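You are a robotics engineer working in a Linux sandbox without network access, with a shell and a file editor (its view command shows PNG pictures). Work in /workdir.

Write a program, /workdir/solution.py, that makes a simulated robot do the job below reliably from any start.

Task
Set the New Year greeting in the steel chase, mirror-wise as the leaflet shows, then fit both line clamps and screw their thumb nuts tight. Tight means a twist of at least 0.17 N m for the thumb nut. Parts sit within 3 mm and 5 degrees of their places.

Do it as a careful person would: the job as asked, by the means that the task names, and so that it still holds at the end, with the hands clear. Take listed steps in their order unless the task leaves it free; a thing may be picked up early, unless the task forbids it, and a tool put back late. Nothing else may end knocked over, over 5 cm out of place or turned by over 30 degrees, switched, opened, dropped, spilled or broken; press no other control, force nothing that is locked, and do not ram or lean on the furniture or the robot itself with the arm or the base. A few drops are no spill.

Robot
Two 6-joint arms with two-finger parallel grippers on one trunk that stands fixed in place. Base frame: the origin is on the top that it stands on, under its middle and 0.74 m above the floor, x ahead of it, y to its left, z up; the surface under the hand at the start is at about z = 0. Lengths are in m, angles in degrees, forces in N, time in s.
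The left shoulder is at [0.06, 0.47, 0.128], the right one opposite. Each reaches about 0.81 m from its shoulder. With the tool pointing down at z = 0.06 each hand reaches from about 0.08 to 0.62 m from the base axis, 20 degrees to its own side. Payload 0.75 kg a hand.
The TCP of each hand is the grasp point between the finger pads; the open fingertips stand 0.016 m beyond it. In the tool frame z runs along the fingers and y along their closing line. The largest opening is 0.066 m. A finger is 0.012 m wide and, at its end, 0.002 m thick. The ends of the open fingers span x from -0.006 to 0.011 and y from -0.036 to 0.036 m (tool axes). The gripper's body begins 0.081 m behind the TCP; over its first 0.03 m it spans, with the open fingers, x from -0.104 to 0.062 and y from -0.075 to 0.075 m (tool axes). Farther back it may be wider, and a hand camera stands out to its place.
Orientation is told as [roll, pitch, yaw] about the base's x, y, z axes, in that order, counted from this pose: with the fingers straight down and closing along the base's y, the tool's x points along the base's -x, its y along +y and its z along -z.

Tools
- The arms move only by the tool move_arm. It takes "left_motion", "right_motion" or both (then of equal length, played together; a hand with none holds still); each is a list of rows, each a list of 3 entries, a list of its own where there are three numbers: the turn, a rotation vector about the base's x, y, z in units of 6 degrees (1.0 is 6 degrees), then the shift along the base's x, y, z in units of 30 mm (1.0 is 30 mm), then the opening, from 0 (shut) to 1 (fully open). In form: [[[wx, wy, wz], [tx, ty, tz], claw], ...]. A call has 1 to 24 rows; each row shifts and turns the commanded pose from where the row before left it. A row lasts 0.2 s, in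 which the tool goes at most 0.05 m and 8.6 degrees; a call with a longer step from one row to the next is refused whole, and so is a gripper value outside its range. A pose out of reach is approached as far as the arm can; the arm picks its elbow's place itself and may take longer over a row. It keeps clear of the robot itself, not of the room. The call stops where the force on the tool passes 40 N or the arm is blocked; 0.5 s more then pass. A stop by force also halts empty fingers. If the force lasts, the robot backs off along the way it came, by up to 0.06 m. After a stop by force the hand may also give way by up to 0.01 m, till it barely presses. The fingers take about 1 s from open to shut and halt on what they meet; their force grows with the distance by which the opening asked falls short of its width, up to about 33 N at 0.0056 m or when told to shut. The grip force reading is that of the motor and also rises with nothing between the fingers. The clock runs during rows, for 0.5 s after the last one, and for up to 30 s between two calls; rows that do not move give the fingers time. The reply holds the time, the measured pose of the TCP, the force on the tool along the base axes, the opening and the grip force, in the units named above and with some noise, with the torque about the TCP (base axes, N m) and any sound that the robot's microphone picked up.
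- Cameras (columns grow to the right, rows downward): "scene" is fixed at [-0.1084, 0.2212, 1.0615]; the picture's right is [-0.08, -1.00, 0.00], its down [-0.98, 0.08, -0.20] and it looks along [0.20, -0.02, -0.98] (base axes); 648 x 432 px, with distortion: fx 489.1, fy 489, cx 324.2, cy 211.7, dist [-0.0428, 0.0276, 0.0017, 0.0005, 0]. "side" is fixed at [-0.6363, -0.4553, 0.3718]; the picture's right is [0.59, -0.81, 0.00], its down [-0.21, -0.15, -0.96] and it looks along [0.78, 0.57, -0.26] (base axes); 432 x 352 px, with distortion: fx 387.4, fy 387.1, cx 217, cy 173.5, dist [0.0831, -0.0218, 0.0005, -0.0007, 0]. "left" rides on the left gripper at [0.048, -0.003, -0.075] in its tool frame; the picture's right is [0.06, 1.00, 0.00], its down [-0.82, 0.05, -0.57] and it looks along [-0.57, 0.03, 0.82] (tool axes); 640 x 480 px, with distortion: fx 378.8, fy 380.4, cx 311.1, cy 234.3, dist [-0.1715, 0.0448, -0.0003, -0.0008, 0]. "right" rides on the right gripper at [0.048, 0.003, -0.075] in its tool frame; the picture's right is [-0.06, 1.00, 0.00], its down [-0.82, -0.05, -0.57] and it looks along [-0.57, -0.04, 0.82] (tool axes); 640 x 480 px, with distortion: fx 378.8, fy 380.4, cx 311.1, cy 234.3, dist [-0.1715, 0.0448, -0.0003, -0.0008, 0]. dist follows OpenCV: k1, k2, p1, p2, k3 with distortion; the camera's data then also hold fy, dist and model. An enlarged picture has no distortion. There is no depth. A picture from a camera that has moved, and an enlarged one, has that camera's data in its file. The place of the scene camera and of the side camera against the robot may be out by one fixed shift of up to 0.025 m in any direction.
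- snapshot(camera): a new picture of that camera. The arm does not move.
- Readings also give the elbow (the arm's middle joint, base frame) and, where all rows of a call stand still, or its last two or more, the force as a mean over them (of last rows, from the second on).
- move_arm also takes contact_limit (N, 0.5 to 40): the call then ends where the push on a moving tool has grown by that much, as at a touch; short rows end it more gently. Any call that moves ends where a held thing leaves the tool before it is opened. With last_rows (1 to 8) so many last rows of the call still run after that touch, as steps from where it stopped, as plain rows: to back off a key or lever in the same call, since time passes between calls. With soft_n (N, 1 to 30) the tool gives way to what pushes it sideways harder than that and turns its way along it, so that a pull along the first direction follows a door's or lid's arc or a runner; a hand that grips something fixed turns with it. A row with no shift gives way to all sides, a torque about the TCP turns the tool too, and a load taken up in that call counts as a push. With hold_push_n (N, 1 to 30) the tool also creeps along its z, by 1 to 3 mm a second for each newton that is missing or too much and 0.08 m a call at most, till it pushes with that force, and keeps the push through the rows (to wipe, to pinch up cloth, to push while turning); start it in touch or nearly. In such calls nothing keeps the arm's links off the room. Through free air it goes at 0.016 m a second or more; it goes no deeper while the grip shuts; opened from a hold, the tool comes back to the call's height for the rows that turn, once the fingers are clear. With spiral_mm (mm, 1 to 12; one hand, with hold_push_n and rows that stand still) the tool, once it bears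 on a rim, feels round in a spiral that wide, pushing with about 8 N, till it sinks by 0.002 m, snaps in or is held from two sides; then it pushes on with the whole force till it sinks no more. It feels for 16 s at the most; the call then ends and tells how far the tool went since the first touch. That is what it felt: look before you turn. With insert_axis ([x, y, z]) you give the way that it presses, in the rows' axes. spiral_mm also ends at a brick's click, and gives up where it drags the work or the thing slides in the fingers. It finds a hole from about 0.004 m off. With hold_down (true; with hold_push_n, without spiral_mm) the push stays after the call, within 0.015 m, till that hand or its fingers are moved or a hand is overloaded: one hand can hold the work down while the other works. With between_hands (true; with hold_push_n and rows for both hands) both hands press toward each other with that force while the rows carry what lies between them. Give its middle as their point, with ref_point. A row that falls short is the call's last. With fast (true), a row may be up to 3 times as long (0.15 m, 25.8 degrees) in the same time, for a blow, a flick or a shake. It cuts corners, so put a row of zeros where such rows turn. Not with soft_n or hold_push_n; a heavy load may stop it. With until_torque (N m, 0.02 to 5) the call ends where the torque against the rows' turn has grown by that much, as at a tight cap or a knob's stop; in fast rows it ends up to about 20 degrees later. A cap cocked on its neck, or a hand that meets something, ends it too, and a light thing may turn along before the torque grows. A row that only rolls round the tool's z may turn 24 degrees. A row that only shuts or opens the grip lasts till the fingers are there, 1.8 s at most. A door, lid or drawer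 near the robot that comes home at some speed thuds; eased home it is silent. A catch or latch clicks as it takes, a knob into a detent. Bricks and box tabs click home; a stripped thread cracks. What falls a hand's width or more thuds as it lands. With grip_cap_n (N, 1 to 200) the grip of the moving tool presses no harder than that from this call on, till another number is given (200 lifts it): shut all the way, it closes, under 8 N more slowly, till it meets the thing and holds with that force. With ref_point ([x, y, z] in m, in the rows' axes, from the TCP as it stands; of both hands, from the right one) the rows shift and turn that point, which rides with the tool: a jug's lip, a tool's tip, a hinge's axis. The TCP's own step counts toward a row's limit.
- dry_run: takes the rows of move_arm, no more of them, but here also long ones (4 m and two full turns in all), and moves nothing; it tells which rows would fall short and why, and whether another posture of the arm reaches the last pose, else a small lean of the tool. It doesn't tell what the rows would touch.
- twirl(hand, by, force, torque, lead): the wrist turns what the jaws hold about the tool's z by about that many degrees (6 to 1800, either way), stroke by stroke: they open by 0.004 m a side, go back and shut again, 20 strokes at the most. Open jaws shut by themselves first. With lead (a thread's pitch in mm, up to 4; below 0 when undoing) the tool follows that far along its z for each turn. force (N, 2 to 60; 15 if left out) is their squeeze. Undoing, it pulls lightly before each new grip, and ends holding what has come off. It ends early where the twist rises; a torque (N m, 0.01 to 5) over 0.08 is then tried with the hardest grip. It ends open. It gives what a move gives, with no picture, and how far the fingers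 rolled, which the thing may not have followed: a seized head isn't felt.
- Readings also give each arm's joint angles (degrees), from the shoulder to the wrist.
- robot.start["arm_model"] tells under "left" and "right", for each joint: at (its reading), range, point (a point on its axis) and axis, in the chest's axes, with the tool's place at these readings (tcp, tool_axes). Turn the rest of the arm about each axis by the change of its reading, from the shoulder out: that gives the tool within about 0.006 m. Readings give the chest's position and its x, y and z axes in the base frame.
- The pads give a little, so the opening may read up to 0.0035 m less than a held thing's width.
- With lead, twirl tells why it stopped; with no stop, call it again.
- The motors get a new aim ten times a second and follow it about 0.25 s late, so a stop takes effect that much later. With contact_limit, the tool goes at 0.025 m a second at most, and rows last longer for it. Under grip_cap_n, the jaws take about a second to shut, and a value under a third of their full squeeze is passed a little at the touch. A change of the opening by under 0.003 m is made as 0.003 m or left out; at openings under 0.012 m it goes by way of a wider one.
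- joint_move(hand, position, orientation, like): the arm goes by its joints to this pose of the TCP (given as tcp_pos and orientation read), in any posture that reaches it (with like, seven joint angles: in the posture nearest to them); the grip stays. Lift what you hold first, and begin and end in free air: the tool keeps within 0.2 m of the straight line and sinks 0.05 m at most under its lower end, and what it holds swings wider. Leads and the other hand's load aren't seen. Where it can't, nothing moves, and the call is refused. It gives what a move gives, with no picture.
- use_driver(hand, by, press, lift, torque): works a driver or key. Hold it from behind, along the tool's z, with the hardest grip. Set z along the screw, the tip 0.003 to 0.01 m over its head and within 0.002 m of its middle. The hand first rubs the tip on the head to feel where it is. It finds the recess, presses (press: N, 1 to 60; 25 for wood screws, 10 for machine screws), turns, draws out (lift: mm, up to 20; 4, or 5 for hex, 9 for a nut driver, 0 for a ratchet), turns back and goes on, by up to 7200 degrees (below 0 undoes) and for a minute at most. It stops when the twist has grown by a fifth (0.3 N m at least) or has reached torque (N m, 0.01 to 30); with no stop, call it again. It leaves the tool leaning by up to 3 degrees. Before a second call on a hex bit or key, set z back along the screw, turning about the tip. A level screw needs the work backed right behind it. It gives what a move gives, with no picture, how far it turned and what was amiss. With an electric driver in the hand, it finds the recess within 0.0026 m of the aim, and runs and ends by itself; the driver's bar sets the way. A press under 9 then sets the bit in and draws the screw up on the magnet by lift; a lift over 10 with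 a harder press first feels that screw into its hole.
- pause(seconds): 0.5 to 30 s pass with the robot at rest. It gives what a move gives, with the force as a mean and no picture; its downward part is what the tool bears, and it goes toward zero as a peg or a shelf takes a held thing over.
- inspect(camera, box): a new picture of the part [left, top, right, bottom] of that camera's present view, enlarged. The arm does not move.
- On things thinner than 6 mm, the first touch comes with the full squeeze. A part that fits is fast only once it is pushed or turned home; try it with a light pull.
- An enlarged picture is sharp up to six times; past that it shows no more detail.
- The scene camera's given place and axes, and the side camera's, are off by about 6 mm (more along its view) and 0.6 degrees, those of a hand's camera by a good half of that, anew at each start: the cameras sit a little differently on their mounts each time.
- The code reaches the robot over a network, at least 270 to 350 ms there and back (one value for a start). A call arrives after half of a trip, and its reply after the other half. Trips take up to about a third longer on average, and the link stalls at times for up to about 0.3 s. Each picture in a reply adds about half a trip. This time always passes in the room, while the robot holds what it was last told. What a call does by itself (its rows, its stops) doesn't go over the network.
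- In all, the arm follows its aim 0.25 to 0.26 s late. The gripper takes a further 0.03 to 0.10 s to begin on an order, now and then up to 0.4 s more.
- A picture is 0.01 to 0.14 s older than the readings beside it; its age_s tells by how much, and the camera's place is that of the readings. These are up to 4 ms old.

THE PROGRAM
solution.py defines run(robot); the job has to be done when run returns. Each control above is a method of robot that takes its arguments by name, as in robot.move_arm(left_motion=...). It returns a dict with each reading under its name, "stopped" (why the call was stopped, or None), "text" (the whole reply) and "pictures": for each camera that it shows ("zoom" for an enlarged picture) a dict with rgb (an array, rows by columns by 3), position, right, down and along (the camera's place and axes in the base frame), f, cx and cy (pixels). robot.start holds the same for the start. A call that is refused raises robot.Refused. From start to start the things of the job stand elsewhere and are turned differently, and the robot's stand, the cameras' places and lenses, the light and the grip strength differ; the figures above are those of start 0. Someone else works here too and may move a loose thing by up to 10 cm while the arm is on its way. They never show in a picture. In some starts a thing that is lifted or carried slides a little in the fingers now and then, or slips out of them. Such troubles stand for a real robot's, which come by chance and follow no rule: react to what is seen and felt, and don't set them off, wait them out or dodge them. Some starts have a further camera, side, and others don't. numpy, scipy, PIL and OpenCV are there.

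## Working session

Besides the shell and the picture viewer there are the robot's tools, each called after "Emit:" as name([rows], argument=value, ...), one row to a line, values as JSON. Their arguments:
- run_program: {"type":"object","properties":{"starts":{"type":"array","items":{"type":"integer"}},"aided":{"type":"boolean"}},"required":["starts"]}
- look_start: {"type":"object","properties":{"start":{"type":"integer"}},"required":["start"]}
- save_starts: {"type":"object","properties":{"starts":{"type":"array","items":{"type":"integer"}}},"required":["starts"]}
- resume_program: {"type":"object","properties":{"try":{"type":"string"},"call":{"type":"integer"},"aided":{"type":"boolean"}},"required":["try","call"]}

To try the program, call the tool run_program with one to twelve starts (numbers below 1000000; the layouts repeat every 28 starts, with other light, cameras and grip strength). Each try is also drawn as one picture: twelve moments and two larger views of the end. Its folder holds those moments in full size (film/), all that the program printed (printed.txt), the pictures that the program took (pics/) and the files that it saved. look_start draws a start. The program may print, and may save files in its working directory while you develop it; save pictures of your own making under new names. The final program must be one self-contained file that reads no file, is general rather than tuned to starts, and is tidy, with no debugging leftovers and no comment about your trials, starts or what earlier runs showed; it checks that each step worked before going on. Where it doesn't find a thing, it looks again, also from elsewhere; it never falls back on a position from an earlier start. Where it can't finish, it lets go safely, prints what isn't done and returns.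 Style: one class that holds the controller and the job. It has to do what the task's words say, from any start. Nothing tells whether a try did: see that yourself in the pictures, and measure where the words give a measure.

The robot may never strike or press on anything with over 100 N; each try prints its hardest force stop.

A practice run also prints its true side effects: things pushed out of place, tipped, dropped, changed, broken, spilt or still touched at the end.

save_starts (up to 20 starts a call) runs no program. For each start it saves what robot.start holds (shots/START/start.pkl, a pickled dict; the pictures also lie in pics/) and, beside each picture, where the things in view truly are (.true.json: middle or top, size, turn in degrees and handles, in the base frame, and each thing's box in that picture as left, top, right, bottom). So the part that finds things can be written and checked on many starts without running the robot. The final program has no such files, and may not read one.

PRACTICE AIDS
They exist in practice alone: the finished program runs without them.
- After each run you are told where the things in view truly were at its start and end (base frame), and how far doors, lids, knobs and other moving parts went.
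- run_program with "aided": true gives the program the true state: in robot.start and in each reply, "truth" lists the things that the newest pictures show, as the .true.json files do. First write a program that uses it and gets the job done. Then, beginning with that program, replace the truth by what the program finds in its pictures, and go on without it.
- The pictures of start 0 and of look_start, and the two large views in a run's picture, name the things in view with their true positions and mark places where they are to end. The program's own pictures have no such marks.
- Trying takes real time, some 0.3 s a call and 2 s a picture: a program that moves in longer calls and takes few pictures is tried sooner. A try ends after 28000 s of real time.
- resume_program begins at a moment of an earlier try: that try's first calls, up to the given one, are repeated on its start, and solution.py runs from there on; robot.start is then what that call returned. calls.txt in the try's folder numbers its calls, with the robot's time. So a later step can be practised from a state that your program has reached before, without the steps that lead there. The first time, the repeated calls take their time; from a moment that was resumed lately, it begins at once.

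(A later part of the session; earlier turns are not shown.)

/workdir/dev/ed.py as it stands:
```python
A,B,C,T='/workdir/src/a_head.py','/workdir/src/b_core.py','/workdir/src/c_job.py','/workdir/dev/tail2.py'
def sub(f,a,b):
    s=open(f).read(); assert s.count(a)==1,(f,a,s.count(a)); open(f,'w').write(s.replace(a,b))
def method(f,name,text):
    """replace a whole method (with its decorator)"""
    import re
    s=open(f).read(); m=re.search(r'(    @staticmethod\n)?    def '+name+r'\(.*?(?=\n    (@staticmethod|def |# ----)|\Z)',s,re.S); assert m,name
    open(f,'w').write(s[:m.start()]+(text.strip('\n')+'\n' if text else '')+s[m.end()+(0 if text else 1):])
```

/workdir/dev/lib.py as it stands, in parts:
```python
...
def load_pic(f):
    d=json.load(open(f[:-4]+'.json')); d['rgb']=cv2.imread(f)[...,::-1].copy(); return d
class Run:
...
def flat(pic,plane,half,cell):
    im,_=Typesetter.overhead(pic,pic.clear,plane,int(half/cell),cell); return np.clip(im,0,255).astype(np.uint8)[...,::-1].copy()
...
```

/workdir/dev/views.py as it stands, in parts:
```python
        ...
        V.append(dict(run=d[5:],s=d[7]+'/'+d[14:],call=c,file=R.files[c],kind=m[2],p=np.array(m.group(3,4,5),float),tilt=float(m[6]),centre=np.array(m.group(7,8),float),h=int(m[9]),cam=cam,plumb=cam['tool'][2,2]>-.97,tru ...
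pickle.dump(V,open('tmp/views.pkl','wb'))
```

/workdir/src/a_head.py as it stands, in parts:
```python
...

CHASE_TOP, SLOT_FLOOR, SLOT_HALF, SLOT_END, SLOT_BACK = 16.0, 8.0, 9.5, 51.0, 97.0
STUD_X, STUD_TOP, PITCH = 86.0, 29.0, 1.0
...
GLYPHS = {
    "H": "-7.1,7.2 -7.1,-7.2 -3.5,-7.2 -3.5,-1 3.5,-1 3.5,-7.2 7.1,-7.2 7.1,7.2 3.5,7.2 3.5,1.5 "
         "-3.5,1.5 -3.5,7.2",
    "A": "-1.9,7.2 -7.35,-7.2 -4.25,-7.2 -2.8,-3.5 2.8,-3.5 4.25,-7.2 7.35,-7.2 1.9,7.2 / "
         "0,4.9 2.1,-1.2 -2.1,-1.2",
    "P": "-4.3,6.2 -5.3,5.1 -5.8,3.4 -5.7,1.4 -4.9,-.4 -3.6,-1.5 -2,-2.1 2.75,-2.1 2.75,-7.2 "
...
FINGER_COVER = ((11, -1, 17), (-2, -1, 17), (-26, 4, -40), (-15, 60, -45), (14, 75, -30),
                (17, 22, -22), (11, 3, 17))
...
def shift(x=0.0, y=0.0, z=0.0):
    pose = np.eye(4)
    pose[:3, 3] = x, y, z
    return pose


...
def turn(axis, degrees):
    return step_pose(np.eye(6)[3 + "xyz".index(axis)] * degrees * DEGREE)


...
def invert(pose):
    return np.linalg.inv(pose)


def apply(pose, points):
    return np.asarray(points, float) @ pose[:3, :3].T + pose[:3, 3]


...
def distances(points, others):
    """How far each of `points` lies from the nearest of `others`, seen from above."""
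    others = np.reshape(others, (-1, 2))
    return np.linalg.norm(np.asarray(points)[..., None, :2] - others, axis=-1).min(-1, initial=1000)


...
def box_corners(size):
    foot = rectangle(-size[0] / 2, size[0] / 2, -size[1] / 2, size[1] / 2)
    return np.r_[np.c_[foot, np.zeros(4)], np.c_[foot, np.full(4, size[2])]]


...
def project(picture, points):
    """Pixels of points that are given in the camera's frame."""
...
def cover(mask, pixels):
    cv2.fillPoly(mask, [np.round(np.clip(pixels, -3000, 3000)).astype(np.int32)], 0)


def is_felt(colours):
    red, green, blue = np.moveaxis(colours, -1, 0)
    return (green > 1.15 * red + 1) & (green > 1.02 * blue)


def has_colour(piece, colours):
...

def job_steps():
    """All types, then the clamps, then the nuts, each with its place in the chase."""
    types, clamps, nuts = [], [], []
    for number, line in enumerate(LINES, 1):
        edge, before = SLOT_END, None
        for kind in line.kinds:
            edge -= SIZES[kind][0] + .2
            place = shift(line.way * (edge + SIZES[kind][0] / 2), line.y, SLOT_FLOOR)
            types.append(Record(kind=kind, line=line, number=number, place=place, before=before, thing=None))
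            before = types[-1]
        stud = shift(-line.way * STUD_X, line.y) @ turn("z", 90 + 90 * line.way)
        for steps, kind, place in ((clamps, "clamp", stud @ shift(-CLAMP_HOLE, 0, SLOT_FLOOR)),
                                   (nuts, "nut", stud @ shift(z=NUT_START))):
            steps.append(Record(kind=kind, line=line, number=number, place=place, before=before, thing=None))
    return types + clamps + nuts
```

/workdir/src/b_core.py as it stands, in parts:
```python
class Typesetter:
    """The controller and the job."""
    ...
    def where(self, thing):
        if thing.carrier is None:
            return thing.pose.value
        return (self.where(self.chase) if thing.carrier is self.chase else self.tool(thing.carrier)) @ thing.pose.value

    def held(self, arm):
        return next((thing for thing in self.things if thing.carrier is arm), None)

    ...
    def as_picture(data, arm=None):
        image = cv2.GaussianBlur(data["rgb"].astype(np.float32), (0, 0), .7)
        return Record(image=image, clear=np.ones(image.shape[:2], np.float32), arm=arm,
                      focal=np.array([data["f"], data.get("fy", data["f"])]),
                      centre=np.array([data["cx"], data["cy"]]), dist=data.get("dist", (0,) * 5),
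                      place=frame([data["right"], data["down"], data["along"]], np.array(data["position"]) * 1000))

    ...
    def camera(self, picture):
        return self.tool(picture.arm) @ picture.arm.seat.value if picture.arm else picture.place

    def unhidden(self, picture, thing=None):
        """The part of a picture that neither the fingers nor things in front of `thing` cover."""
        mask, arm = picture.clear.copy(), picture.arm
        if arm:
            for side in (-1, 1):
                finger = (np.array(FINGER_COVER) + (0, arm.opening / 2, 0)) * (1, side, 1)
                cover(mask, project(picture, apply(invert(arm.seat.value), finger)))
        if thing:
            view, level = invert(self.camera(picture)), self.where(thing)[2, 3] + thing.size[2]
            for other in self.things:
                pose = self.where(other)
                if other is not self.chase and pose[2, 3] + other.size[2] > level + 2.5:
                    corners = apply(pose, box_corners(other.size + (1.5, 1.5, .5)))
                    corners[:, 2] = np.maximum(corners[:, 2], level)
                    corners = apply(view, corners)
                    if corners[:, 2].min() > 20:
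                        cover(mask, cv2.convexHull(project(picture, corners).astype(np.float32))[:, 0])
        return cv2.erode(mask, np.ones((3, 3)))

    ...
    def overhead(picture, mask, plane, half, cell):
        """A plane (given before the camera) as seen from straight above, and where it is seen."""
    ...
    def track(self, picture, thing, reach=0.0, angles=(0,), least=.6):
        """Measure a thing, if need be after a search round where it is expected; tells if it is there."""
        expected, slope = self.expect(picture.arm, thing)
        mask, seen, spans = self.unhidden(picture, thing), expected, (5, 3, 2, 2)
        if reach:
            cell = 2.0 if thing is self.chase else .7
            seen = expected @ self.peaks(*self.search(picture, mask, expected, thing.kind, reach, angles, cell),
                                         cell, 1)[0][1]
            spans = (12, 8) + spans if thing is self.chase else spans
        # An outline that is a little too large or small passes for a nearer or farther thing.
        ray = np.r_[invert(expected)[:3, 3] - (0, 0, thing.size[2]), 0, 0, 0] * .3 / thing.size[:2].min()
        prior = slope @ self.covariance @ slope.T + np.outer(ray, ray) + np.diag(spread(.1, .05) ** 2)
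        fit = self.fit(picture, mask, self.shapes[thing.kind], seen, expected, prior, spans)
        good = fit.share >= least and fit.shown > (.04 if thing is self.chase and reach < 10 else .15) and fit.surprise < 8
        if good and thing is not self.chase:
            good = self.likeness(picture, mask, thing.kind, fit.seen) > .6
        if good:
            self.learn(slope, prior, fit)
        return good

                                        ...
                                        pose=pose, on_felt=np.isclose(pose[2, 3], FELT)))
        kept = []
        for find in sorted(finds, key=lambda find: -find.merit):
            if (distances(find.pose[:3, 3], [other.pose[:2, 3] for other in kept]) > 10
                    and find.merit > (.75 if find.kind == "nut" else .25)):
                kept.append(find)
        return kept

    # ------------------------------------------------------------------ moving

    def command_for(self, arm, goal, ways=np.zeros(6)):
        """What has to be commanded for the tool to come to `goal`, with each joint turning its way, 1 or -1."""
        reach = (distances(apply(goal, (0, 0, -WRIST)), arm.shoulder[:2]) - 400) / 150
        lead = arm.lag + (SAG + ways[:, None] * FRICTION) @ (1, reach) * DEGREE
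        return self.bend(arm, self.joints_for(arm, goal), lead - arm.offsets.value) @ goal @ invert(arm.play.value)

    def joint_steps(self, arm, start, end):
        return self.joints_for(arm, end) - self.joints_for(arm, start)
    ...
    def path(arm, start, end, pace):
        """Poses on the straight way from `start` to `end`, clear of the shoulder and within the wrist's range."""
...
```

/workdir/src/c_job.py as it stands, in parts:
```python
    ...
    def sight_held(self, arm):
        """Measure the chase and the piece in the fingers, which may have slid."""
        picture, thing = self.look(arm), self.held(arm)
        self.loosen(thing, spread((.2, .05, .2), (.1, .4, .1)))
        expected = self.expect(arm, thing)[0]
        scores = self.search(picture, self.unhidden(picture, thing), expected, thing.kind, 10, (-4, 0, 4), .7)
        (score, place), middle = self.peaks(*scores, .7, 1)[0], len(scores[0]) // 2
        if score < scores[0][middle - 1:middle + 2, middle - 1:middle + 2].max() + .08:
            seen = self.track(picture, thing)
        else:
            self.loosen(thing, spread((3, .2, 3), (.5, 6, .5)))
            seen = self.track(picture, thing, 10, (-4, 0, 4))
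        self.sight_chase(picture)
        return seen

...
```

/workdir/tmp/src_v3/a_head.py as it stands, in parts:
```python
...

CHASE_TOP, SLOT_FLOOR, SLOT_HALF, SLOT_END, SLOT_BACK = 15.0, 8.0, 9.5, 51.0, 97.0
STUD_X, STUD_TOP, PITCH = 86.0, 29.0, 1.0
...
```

View /workdir/tmp/m.png

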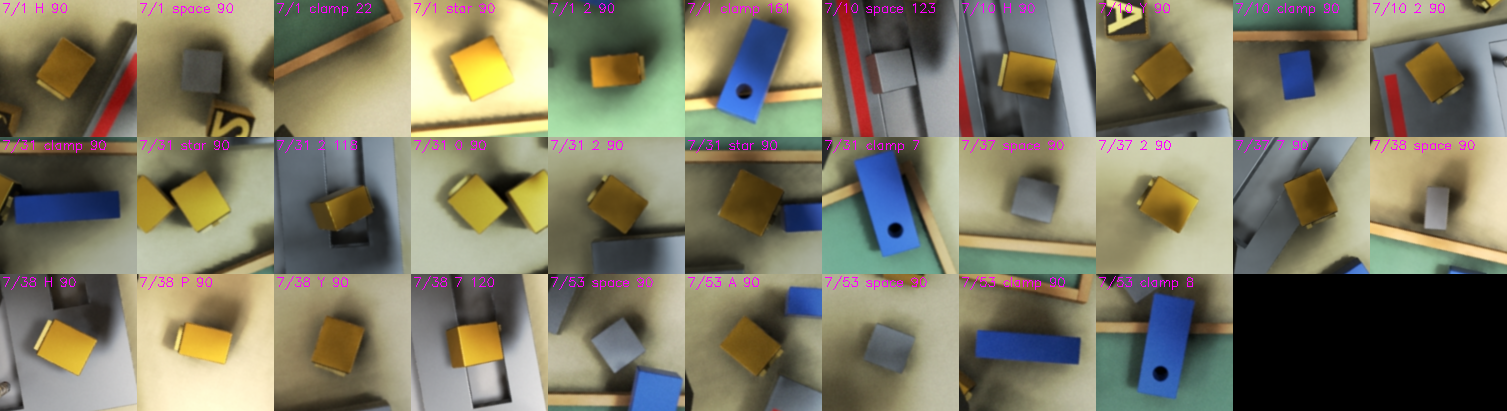

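```bash
cd /workdir && cp tmp/src_v3/a_head.py src/a_head.py && cp tmp/src_v3/b_core.py src/b_core.py && python - <<'E'
exec(open('dev/ed.py').read())
sub(A,'CHASE_TOP, SLOT_FLOOR, SLOT_HALF, SLOT_END, SLOT_BACK = 15.0,','CHASE_TOP, SLOT_FLOOR, SLOT_HALF, SLOT_END, SLOT_BACK = 16.0,')
sub(A,'''def job_steps():''','''def has_colour(kind, colours):
    """Which colours are those of a kind of piece: blue, brass or grey."""
    red, green, blue = np.moveaxis(colours + 12, -1, 0)
    if kind == "clamp":
        return (blue > 1.4 * red) & (blue > 1.1 * green)
    if kind in GLYPHS:
        return (blue < .5 * green) & (red > .95 * green)
    return (blue > .9 * red) & (blue < 1.3 * red) & (np.abs(2 * green / (red + blue) - 1) < .07)


def job_steps():''')
E
cat > dev/blob1.py <<'E'
import sys;sys.path.insert(0,'/workdir/dev')
from lib import *
V=pickle.load(open('tmp/views.pkl','rb'))
# colours of the table and of each fallen piece in plumb and survey views
for run in sorted({v['run'] for v in V}):
    tb=[];pc={}
    for v in V:
        if v['run']!=run: continue
        p=Typesetter.as_picture(load_pic(v['file']));im=p.image[::4,::4].reshape(-1,3)+12
        t=im[(im[:,0]>im[:,1]*.97)&(im[:,2]<.95*im[:,1])&(im[:,2]>.5*im[:,1])&(im[:,1]>70)]
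        tb.append(np.percentile(t[:,2]/t[:,1],[2,50,95]))
        if 80<v['tilt']<100 or v['kind']=='space':
            px=project(p,apply(invert(v['cam']['tool']@v['cam']['seat']),[v['p']+(0,0,4)]))[0].astype(int)
            if 3<px[0]<636 and 3<px[1]<476:
                c=p.image[px[1]-2:px[1]+3,px[0]-2:px[0]+3].mean((0,1))+12
                if c[1]>60: pc.setdefault(v['kind'] if v['kind'] in('space','clamp') else 'brass',[]).append(c/c[1])
    print(run[2:].replace('_start','/'),'table b/g',np.median(tb,0),np.max(tb,0)[1:],*[f"{k} b/g {np.min(c,0)[2]:.2f}-{np.max(c,0)[2]:.2f} r/g {np.min(c,0)[0]:.2f}-{np.max(c,0)[0]:.2f} |" for k,c in sorted(pc.items()) if k!='clamp'])
E
python dev/blob1.py
```

```text
6/0 table b/g [0.67 0.84 0.89] [0.87 0.91] brass b/g 0.33-0.68 r/g 1.07-1.38 | space b/g 1.01-1.03 r/g 0.97-0.99 |
6/1 table b/g [0.58 0.83 0.91] [0.86 0.95] brass b/g 0.30-0.91 r/g 1.00-1.42 | space b/g 0.89-0.95 r/g 0.99-1.02 |
6/20 table b/g [0.62 0.84 0.91] [0.85 0.93] brass b/g 0.34-0.70 r/g 1.09-1.16 | space b/g 0.99-1.00 r/g 1.01-1.01 |
6/4 table b/g [0.61 0.84 0.89] [0.86 0.91] brass b/g 0.32-0.53 r/g 1.11-1.46 | space b/g 0.97-1.00 r/g 1.02-1.04 |
6/54 table b/g [0.63 0.79 0.87] [0.83 0.93] brass b/g 0.34-0.38 r/g 1.10-1.39 | space b/g 1.00-1.02 r/g 0.94-0.99 |
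6/6 table b/g [0.64 0.89 0.93] [0.91 0.94] brass b/g 0.36-0.36 r/g 1.31-1.36 | space b/g 0.97-1.06 r/g 0.82-1.23 |
7/1 table b/g [0.62 0.83 0.91] [0.85 0.94] brass b/g 0.31-0.45 r/g 1.00-1.44 | space b/g 0.92-0.98 r/g 0.99-1.01 |
7/10 table b/g [0.64 0.83 0.91] [0.88 0.94] brass b/g 0.34-0.39 r/g 1.08-1.31 | space b/g 1.00-1.03 r/g 0.96-0.98 |
7/31 table b/g [0.67 0.84 0.92] [0.92 0.94] brass b/g 0.35-0.47 r/g 1.03-1.30 | space b/g 1.05-1.05 r/g 0.91-0.92 |
7/37 table b/g [0.65 0.86 0.91] [0.9  0.94] brass b/g 0.34-0.42 r/g 1.07-1.31 | space b/g 1.01-1.04 r/g 0.95-0.96 |
7/38 table b/g [0.63 0.84 0.91] [0.88 0.95] brass b/g 0.33-0.37 r/g 1.14-1.42 | space b/g 0.99-1.01 r/g 1.00-1.02 |
7/53 table b/g [0.66 0.87 0.92] [0.89 0.94] brass b/g 0.35-0.38 r/g 1.12-1.31 | space b/g 1.03-1.09 r/g 0.93-0.94 |
```

```bash
cd /workdir && python - <<'E'
exec(open('dev/ed.py').read())
s=open(A).read();a=s.index('def has_colour');b=s.index('def job_steps')
open(A,'w').write(s[:a]+'''def has_colour(kind, colours):
    """Which colours are those of a kind of piece: blue, brass, or a grey that is cooler than the table."""
    red, green, blue = np.moveaxis(colours + 12, -1, 0)
    if kind == "clamp":
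        return (blue > 1.4 * red) & (blue > 1.1 * green)
    if kind in GLYPHS:
        return (blue < .53 * green) & (red > .95 * green)
    table = (red > .95 * green) & (blue < .9 * red) & (blue > .65 * red)
    warmth = np.median((blue / red)[table]) if table.mean() > .1 else .8
    return (blue > 1.1 * warmth * red) & (blue < 1.3 * red) & ~is_felt(colours) & (green > 45)


def top_of(pose, size):
    return apply(pose, box_corners(size))[:, 2].max()


'''+s[b:])
method(B,'unhidden','''
    def unhidden(self, picture, level=np.inf):
        """The part of a picture that neither the fingers nor pieces that stand out above `level` cover."""
        mask, arm = picture.clear.copy(), picture.arm
        if arm:
            for side in (-1, 1):
                finger = (np.array(FINGER_COVER) + (0, arm.opening / 2, 0)) * (1, side, 1)
                cover(mask, project(picture, apply(invert(arm.seat.value), finger)))
        for thing in self.things:
            if thing is not self.chase and self.top(thing) > level + 2.5:
                self.blank(picture, mask, thing, level)
        return cv2.erode(mask, np.ones((3, 3)))

    def blank(self, picture, mask, thing, level=0.0):
        corners = apply(self.where(thing), box_corners(thing.size + (1.5, 1.5, .5)))
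        corners[:, 2] = np.maximum(corners[:, 2], level)
        corners = apply(invert(self.camera(picture)), corners)
        if corners[:, 2].min() > 20:
            cover(mask, cv2.convexHull(project(picture, corners).astype(np.float32))[:, 0])
''')
sub(B,'''    def held(self, arm):''','''    def top(self, thing):
        return self.where(thing)[2, 3] + thing.size[2]

    def held(self, arm):''')
sub(B,'self.unhidden(picture, thing), expected, (5,','self.unhidden(picture, self.top(thing)), expected, (5,')
sub(C,'self.unhidden(picture, thing), expected, thing.kind','self.unhidden(picture, self.top(thing)), expected, thing.kind')
s=open(A).read();a=s.index('def top_of');b=s.index('def job_steps');open(A,'w').write(s[:a]+s[b:])
sub(B,'''    # ------------------------------------------------------------------ moving
''','''    def patches(self, picture, kind, centre, reach, level):
        """Patches in the colour of a kind of piece that no known thing accounts for, as rectangles at `level`."""
        mask, plane, cell = self.unhidden(picture, 0), shift(*centre[:2], level), .5
        if kind not in GLYPHS and kind != "clamp":
            self.blank(picture, mask, self.chase)
        image, clear = self.overhead(picture, mask, invert(self.camera(picture)) @ plane, int(reach / cell), cell)
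        coloured = cv2.morphologyEx(np.uint8(has_colour(kind, image) & (clear > .99)), cv2.MORPH_OPEN,
                                    cv2.getStructuringElement(cv2.MORPH_ELLIPSE, (11, 11)))
        found = []
        for contour in cv2.findContours(coloured, cv2.RETR_EXTERNAL, cv2.CHAIN_APPROX_SIMPLE)[0]:
            middle, sides, angle = cv2.minAreaRect(contour)
            sides, area = (np.array(sides) + 1) * cell, cv2.contourArea(contour) * cell ** 2
            if 100 < area < 2000 and sides.min() > 7 and sides.max() < 70 and area > .6 * sides.prod():
                pose = plane @ shift(*(np.array(middle) * cell - reach)) @ turn("z", angle + 90 * sides.argmax())
                found.append(Record(pose=pose, length=sides.max(), width=sides.min()))
        return sorted(found, key=lambda patch: distances(patch.pose[:3, 3], centre[:2]))

    # ------------------------------------------------------------------ moving
''')
E
cat > dev/blob2.py <<'E'
import sys;sys.path.insert(0,'/workdir/dev')
from lib import *
V=pickle.load(open('tmp/views.pkl','rb'));J={};last=None;bad=[];false=[]
NAMES={'blank':'space','line':'clamp','steel':'chase'}
for v in V:
    if v['run'] not in J:
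        L=Run(v['run']).L;j=J[v['run']]=Typesetter.__new__(Typesetter);vars(j).update(pickle.loads(L['saves'][max(L['saves'])]))
    j=J[v['run']];j.tool=lambda a:v['cam']['tool'];pic=Typesetter.as_picture(load_pic(v['file']),Record(opening=v['cam']['op'],seat=Record(value=v['cam']['seat'])))
    T=[(NAMES.get(t['name'].split()[0],'H'),np.array(t['centre'])*1e3) for t in v['truth']]
    for kind in('H','space','clamp'):
        P=j.patches(pic,kind,v['centre'],100 if v['h']>100 else 45,v['p'][2]+7 if v['plumb'] else 15)
        for q in P:
            if distances(q.pose[:3,3],[p[:2] for k,p in T if k==kind])>20: false.append((v,kind,q))
        if kind==(v['kind'] if v['kind'] not in GLYPHS else 'H') and 5<v['tilt']<175:
            P=sorted(P,key=lambda q:distances(q.pose[:3,3],v['p'][:2]))
            d=distances(P[0].pose[:3,3],v['p'][:2]) if P else 99
            if d>(3 if v['plumb'] else 12): bad.append((v,kind,d))
            elif v['plumb'] and '-v' in sys.argv: print(f"{v['kind']} {d:.1f} {P[0].length:.1f}x{P[0].width:.1f}",end='; ')
print('\nmissed',[(v['s'],v['kind'],'P' if v['plumb'] else v['h'],int(v['p'][2]),round(d)) for v,k,d in bad],'of',sum(5<v['tilt']<175 for v in V))
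print('false',{k:sum(f[1]==k for f in false) for k in('H','space','clamp')},'in',len(V))
ims=[]
for v,kind,x in bad+false[::max(1,len(false)//20)]:
    c=v['p'] if np.isscalar(x) else x.pose[:3,3]
    im=flat(Typesetter.as_picture(load_pic(v['file'])),invert(v['cam']['tool']@v['cam']['seat'])@shift(*c[:2],15),35,.6)[::-1].copy()
    cv2.putText(im,f"{v['s']} {kind} {'miss' if np.isscalar(x) else 'F'}",(2,12),0,.4,(255,0,255),1);ims.append(im)
while len(ims)%13: ims.append(ims[0]*0)
cv2.imwrite('tmp/m.png',np.vstack([np.hstack(ims[i:i+13]) for i in range(0,len(ims),13)]))
E
python dev/blob2.py -v
```

```text
H 1.7 23.1x18.6; space 2.1 18.9x18.1; star 0.5 23.5x23.1; 2 1.0 23.3x13.9; clamp 1.0 44.8x19.9; H 2.9 21.7x17.8; Y 1.4 22.0x17.0; 2 2.4 21.5x17.6; clamp 1.1 47.2x13.7; star 3.0 22.9x19.9; 2 2.1 23.5x13.7; 0 0.9 21.7x19.0; 2 0.7 22.0x18.0; star 1.5 22.9x21.3; clamp 1.4 45.9x20.3; 2 1.8 22.0x17.8; space 1.8 19.7x10.7; H 2.1 21.5x18.2; P 0.3 22.2x15.1; Y 2.3 21.8x18.5; 7 2.0 23.2x18.4; space 1.6 19.7x18.6; A 2.1 22.2x17.9; space 2.6 19.0x18.2; clamp 2.0 46.7x13.2; clamp 1.8 45.8x19.9; 
missed [('6/0', 'Y', 75, 24, 99), ('6/1', 'star', 75, 9, 99), ('6/20', 'A', 105, 9, 57), ('6/20', 'A', 75, 9, 55), ('7/1', 'clamp', 'P', 14, 99), ('7/10', 'space', 105, 17, 89), ('7/10', 'space', 75, 17, 99), ('7/10', 'space', 'P', 17, 99), ('7/10', 'H', 105, 25, 12), ('7/10', 'H', 75, 25, 12), ('7/10', 'clamp', 105, 23, 99), ('7/10', 'clamp', 75, 23, 17), ('7/10', 'clamp', 'P', 23, 3), ('7/31', 'star', 75, 11, 14), ('7/31', '0', 105, 7, 13), ('7/31', '0', 75, 7, 99), ('7/37', 'space', 'P', 5, 4), ('7/37', '7', 'P', 23, 5)] of 176
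false {'H': 0, 'space': 94, 'clamp': 1} in 296
```

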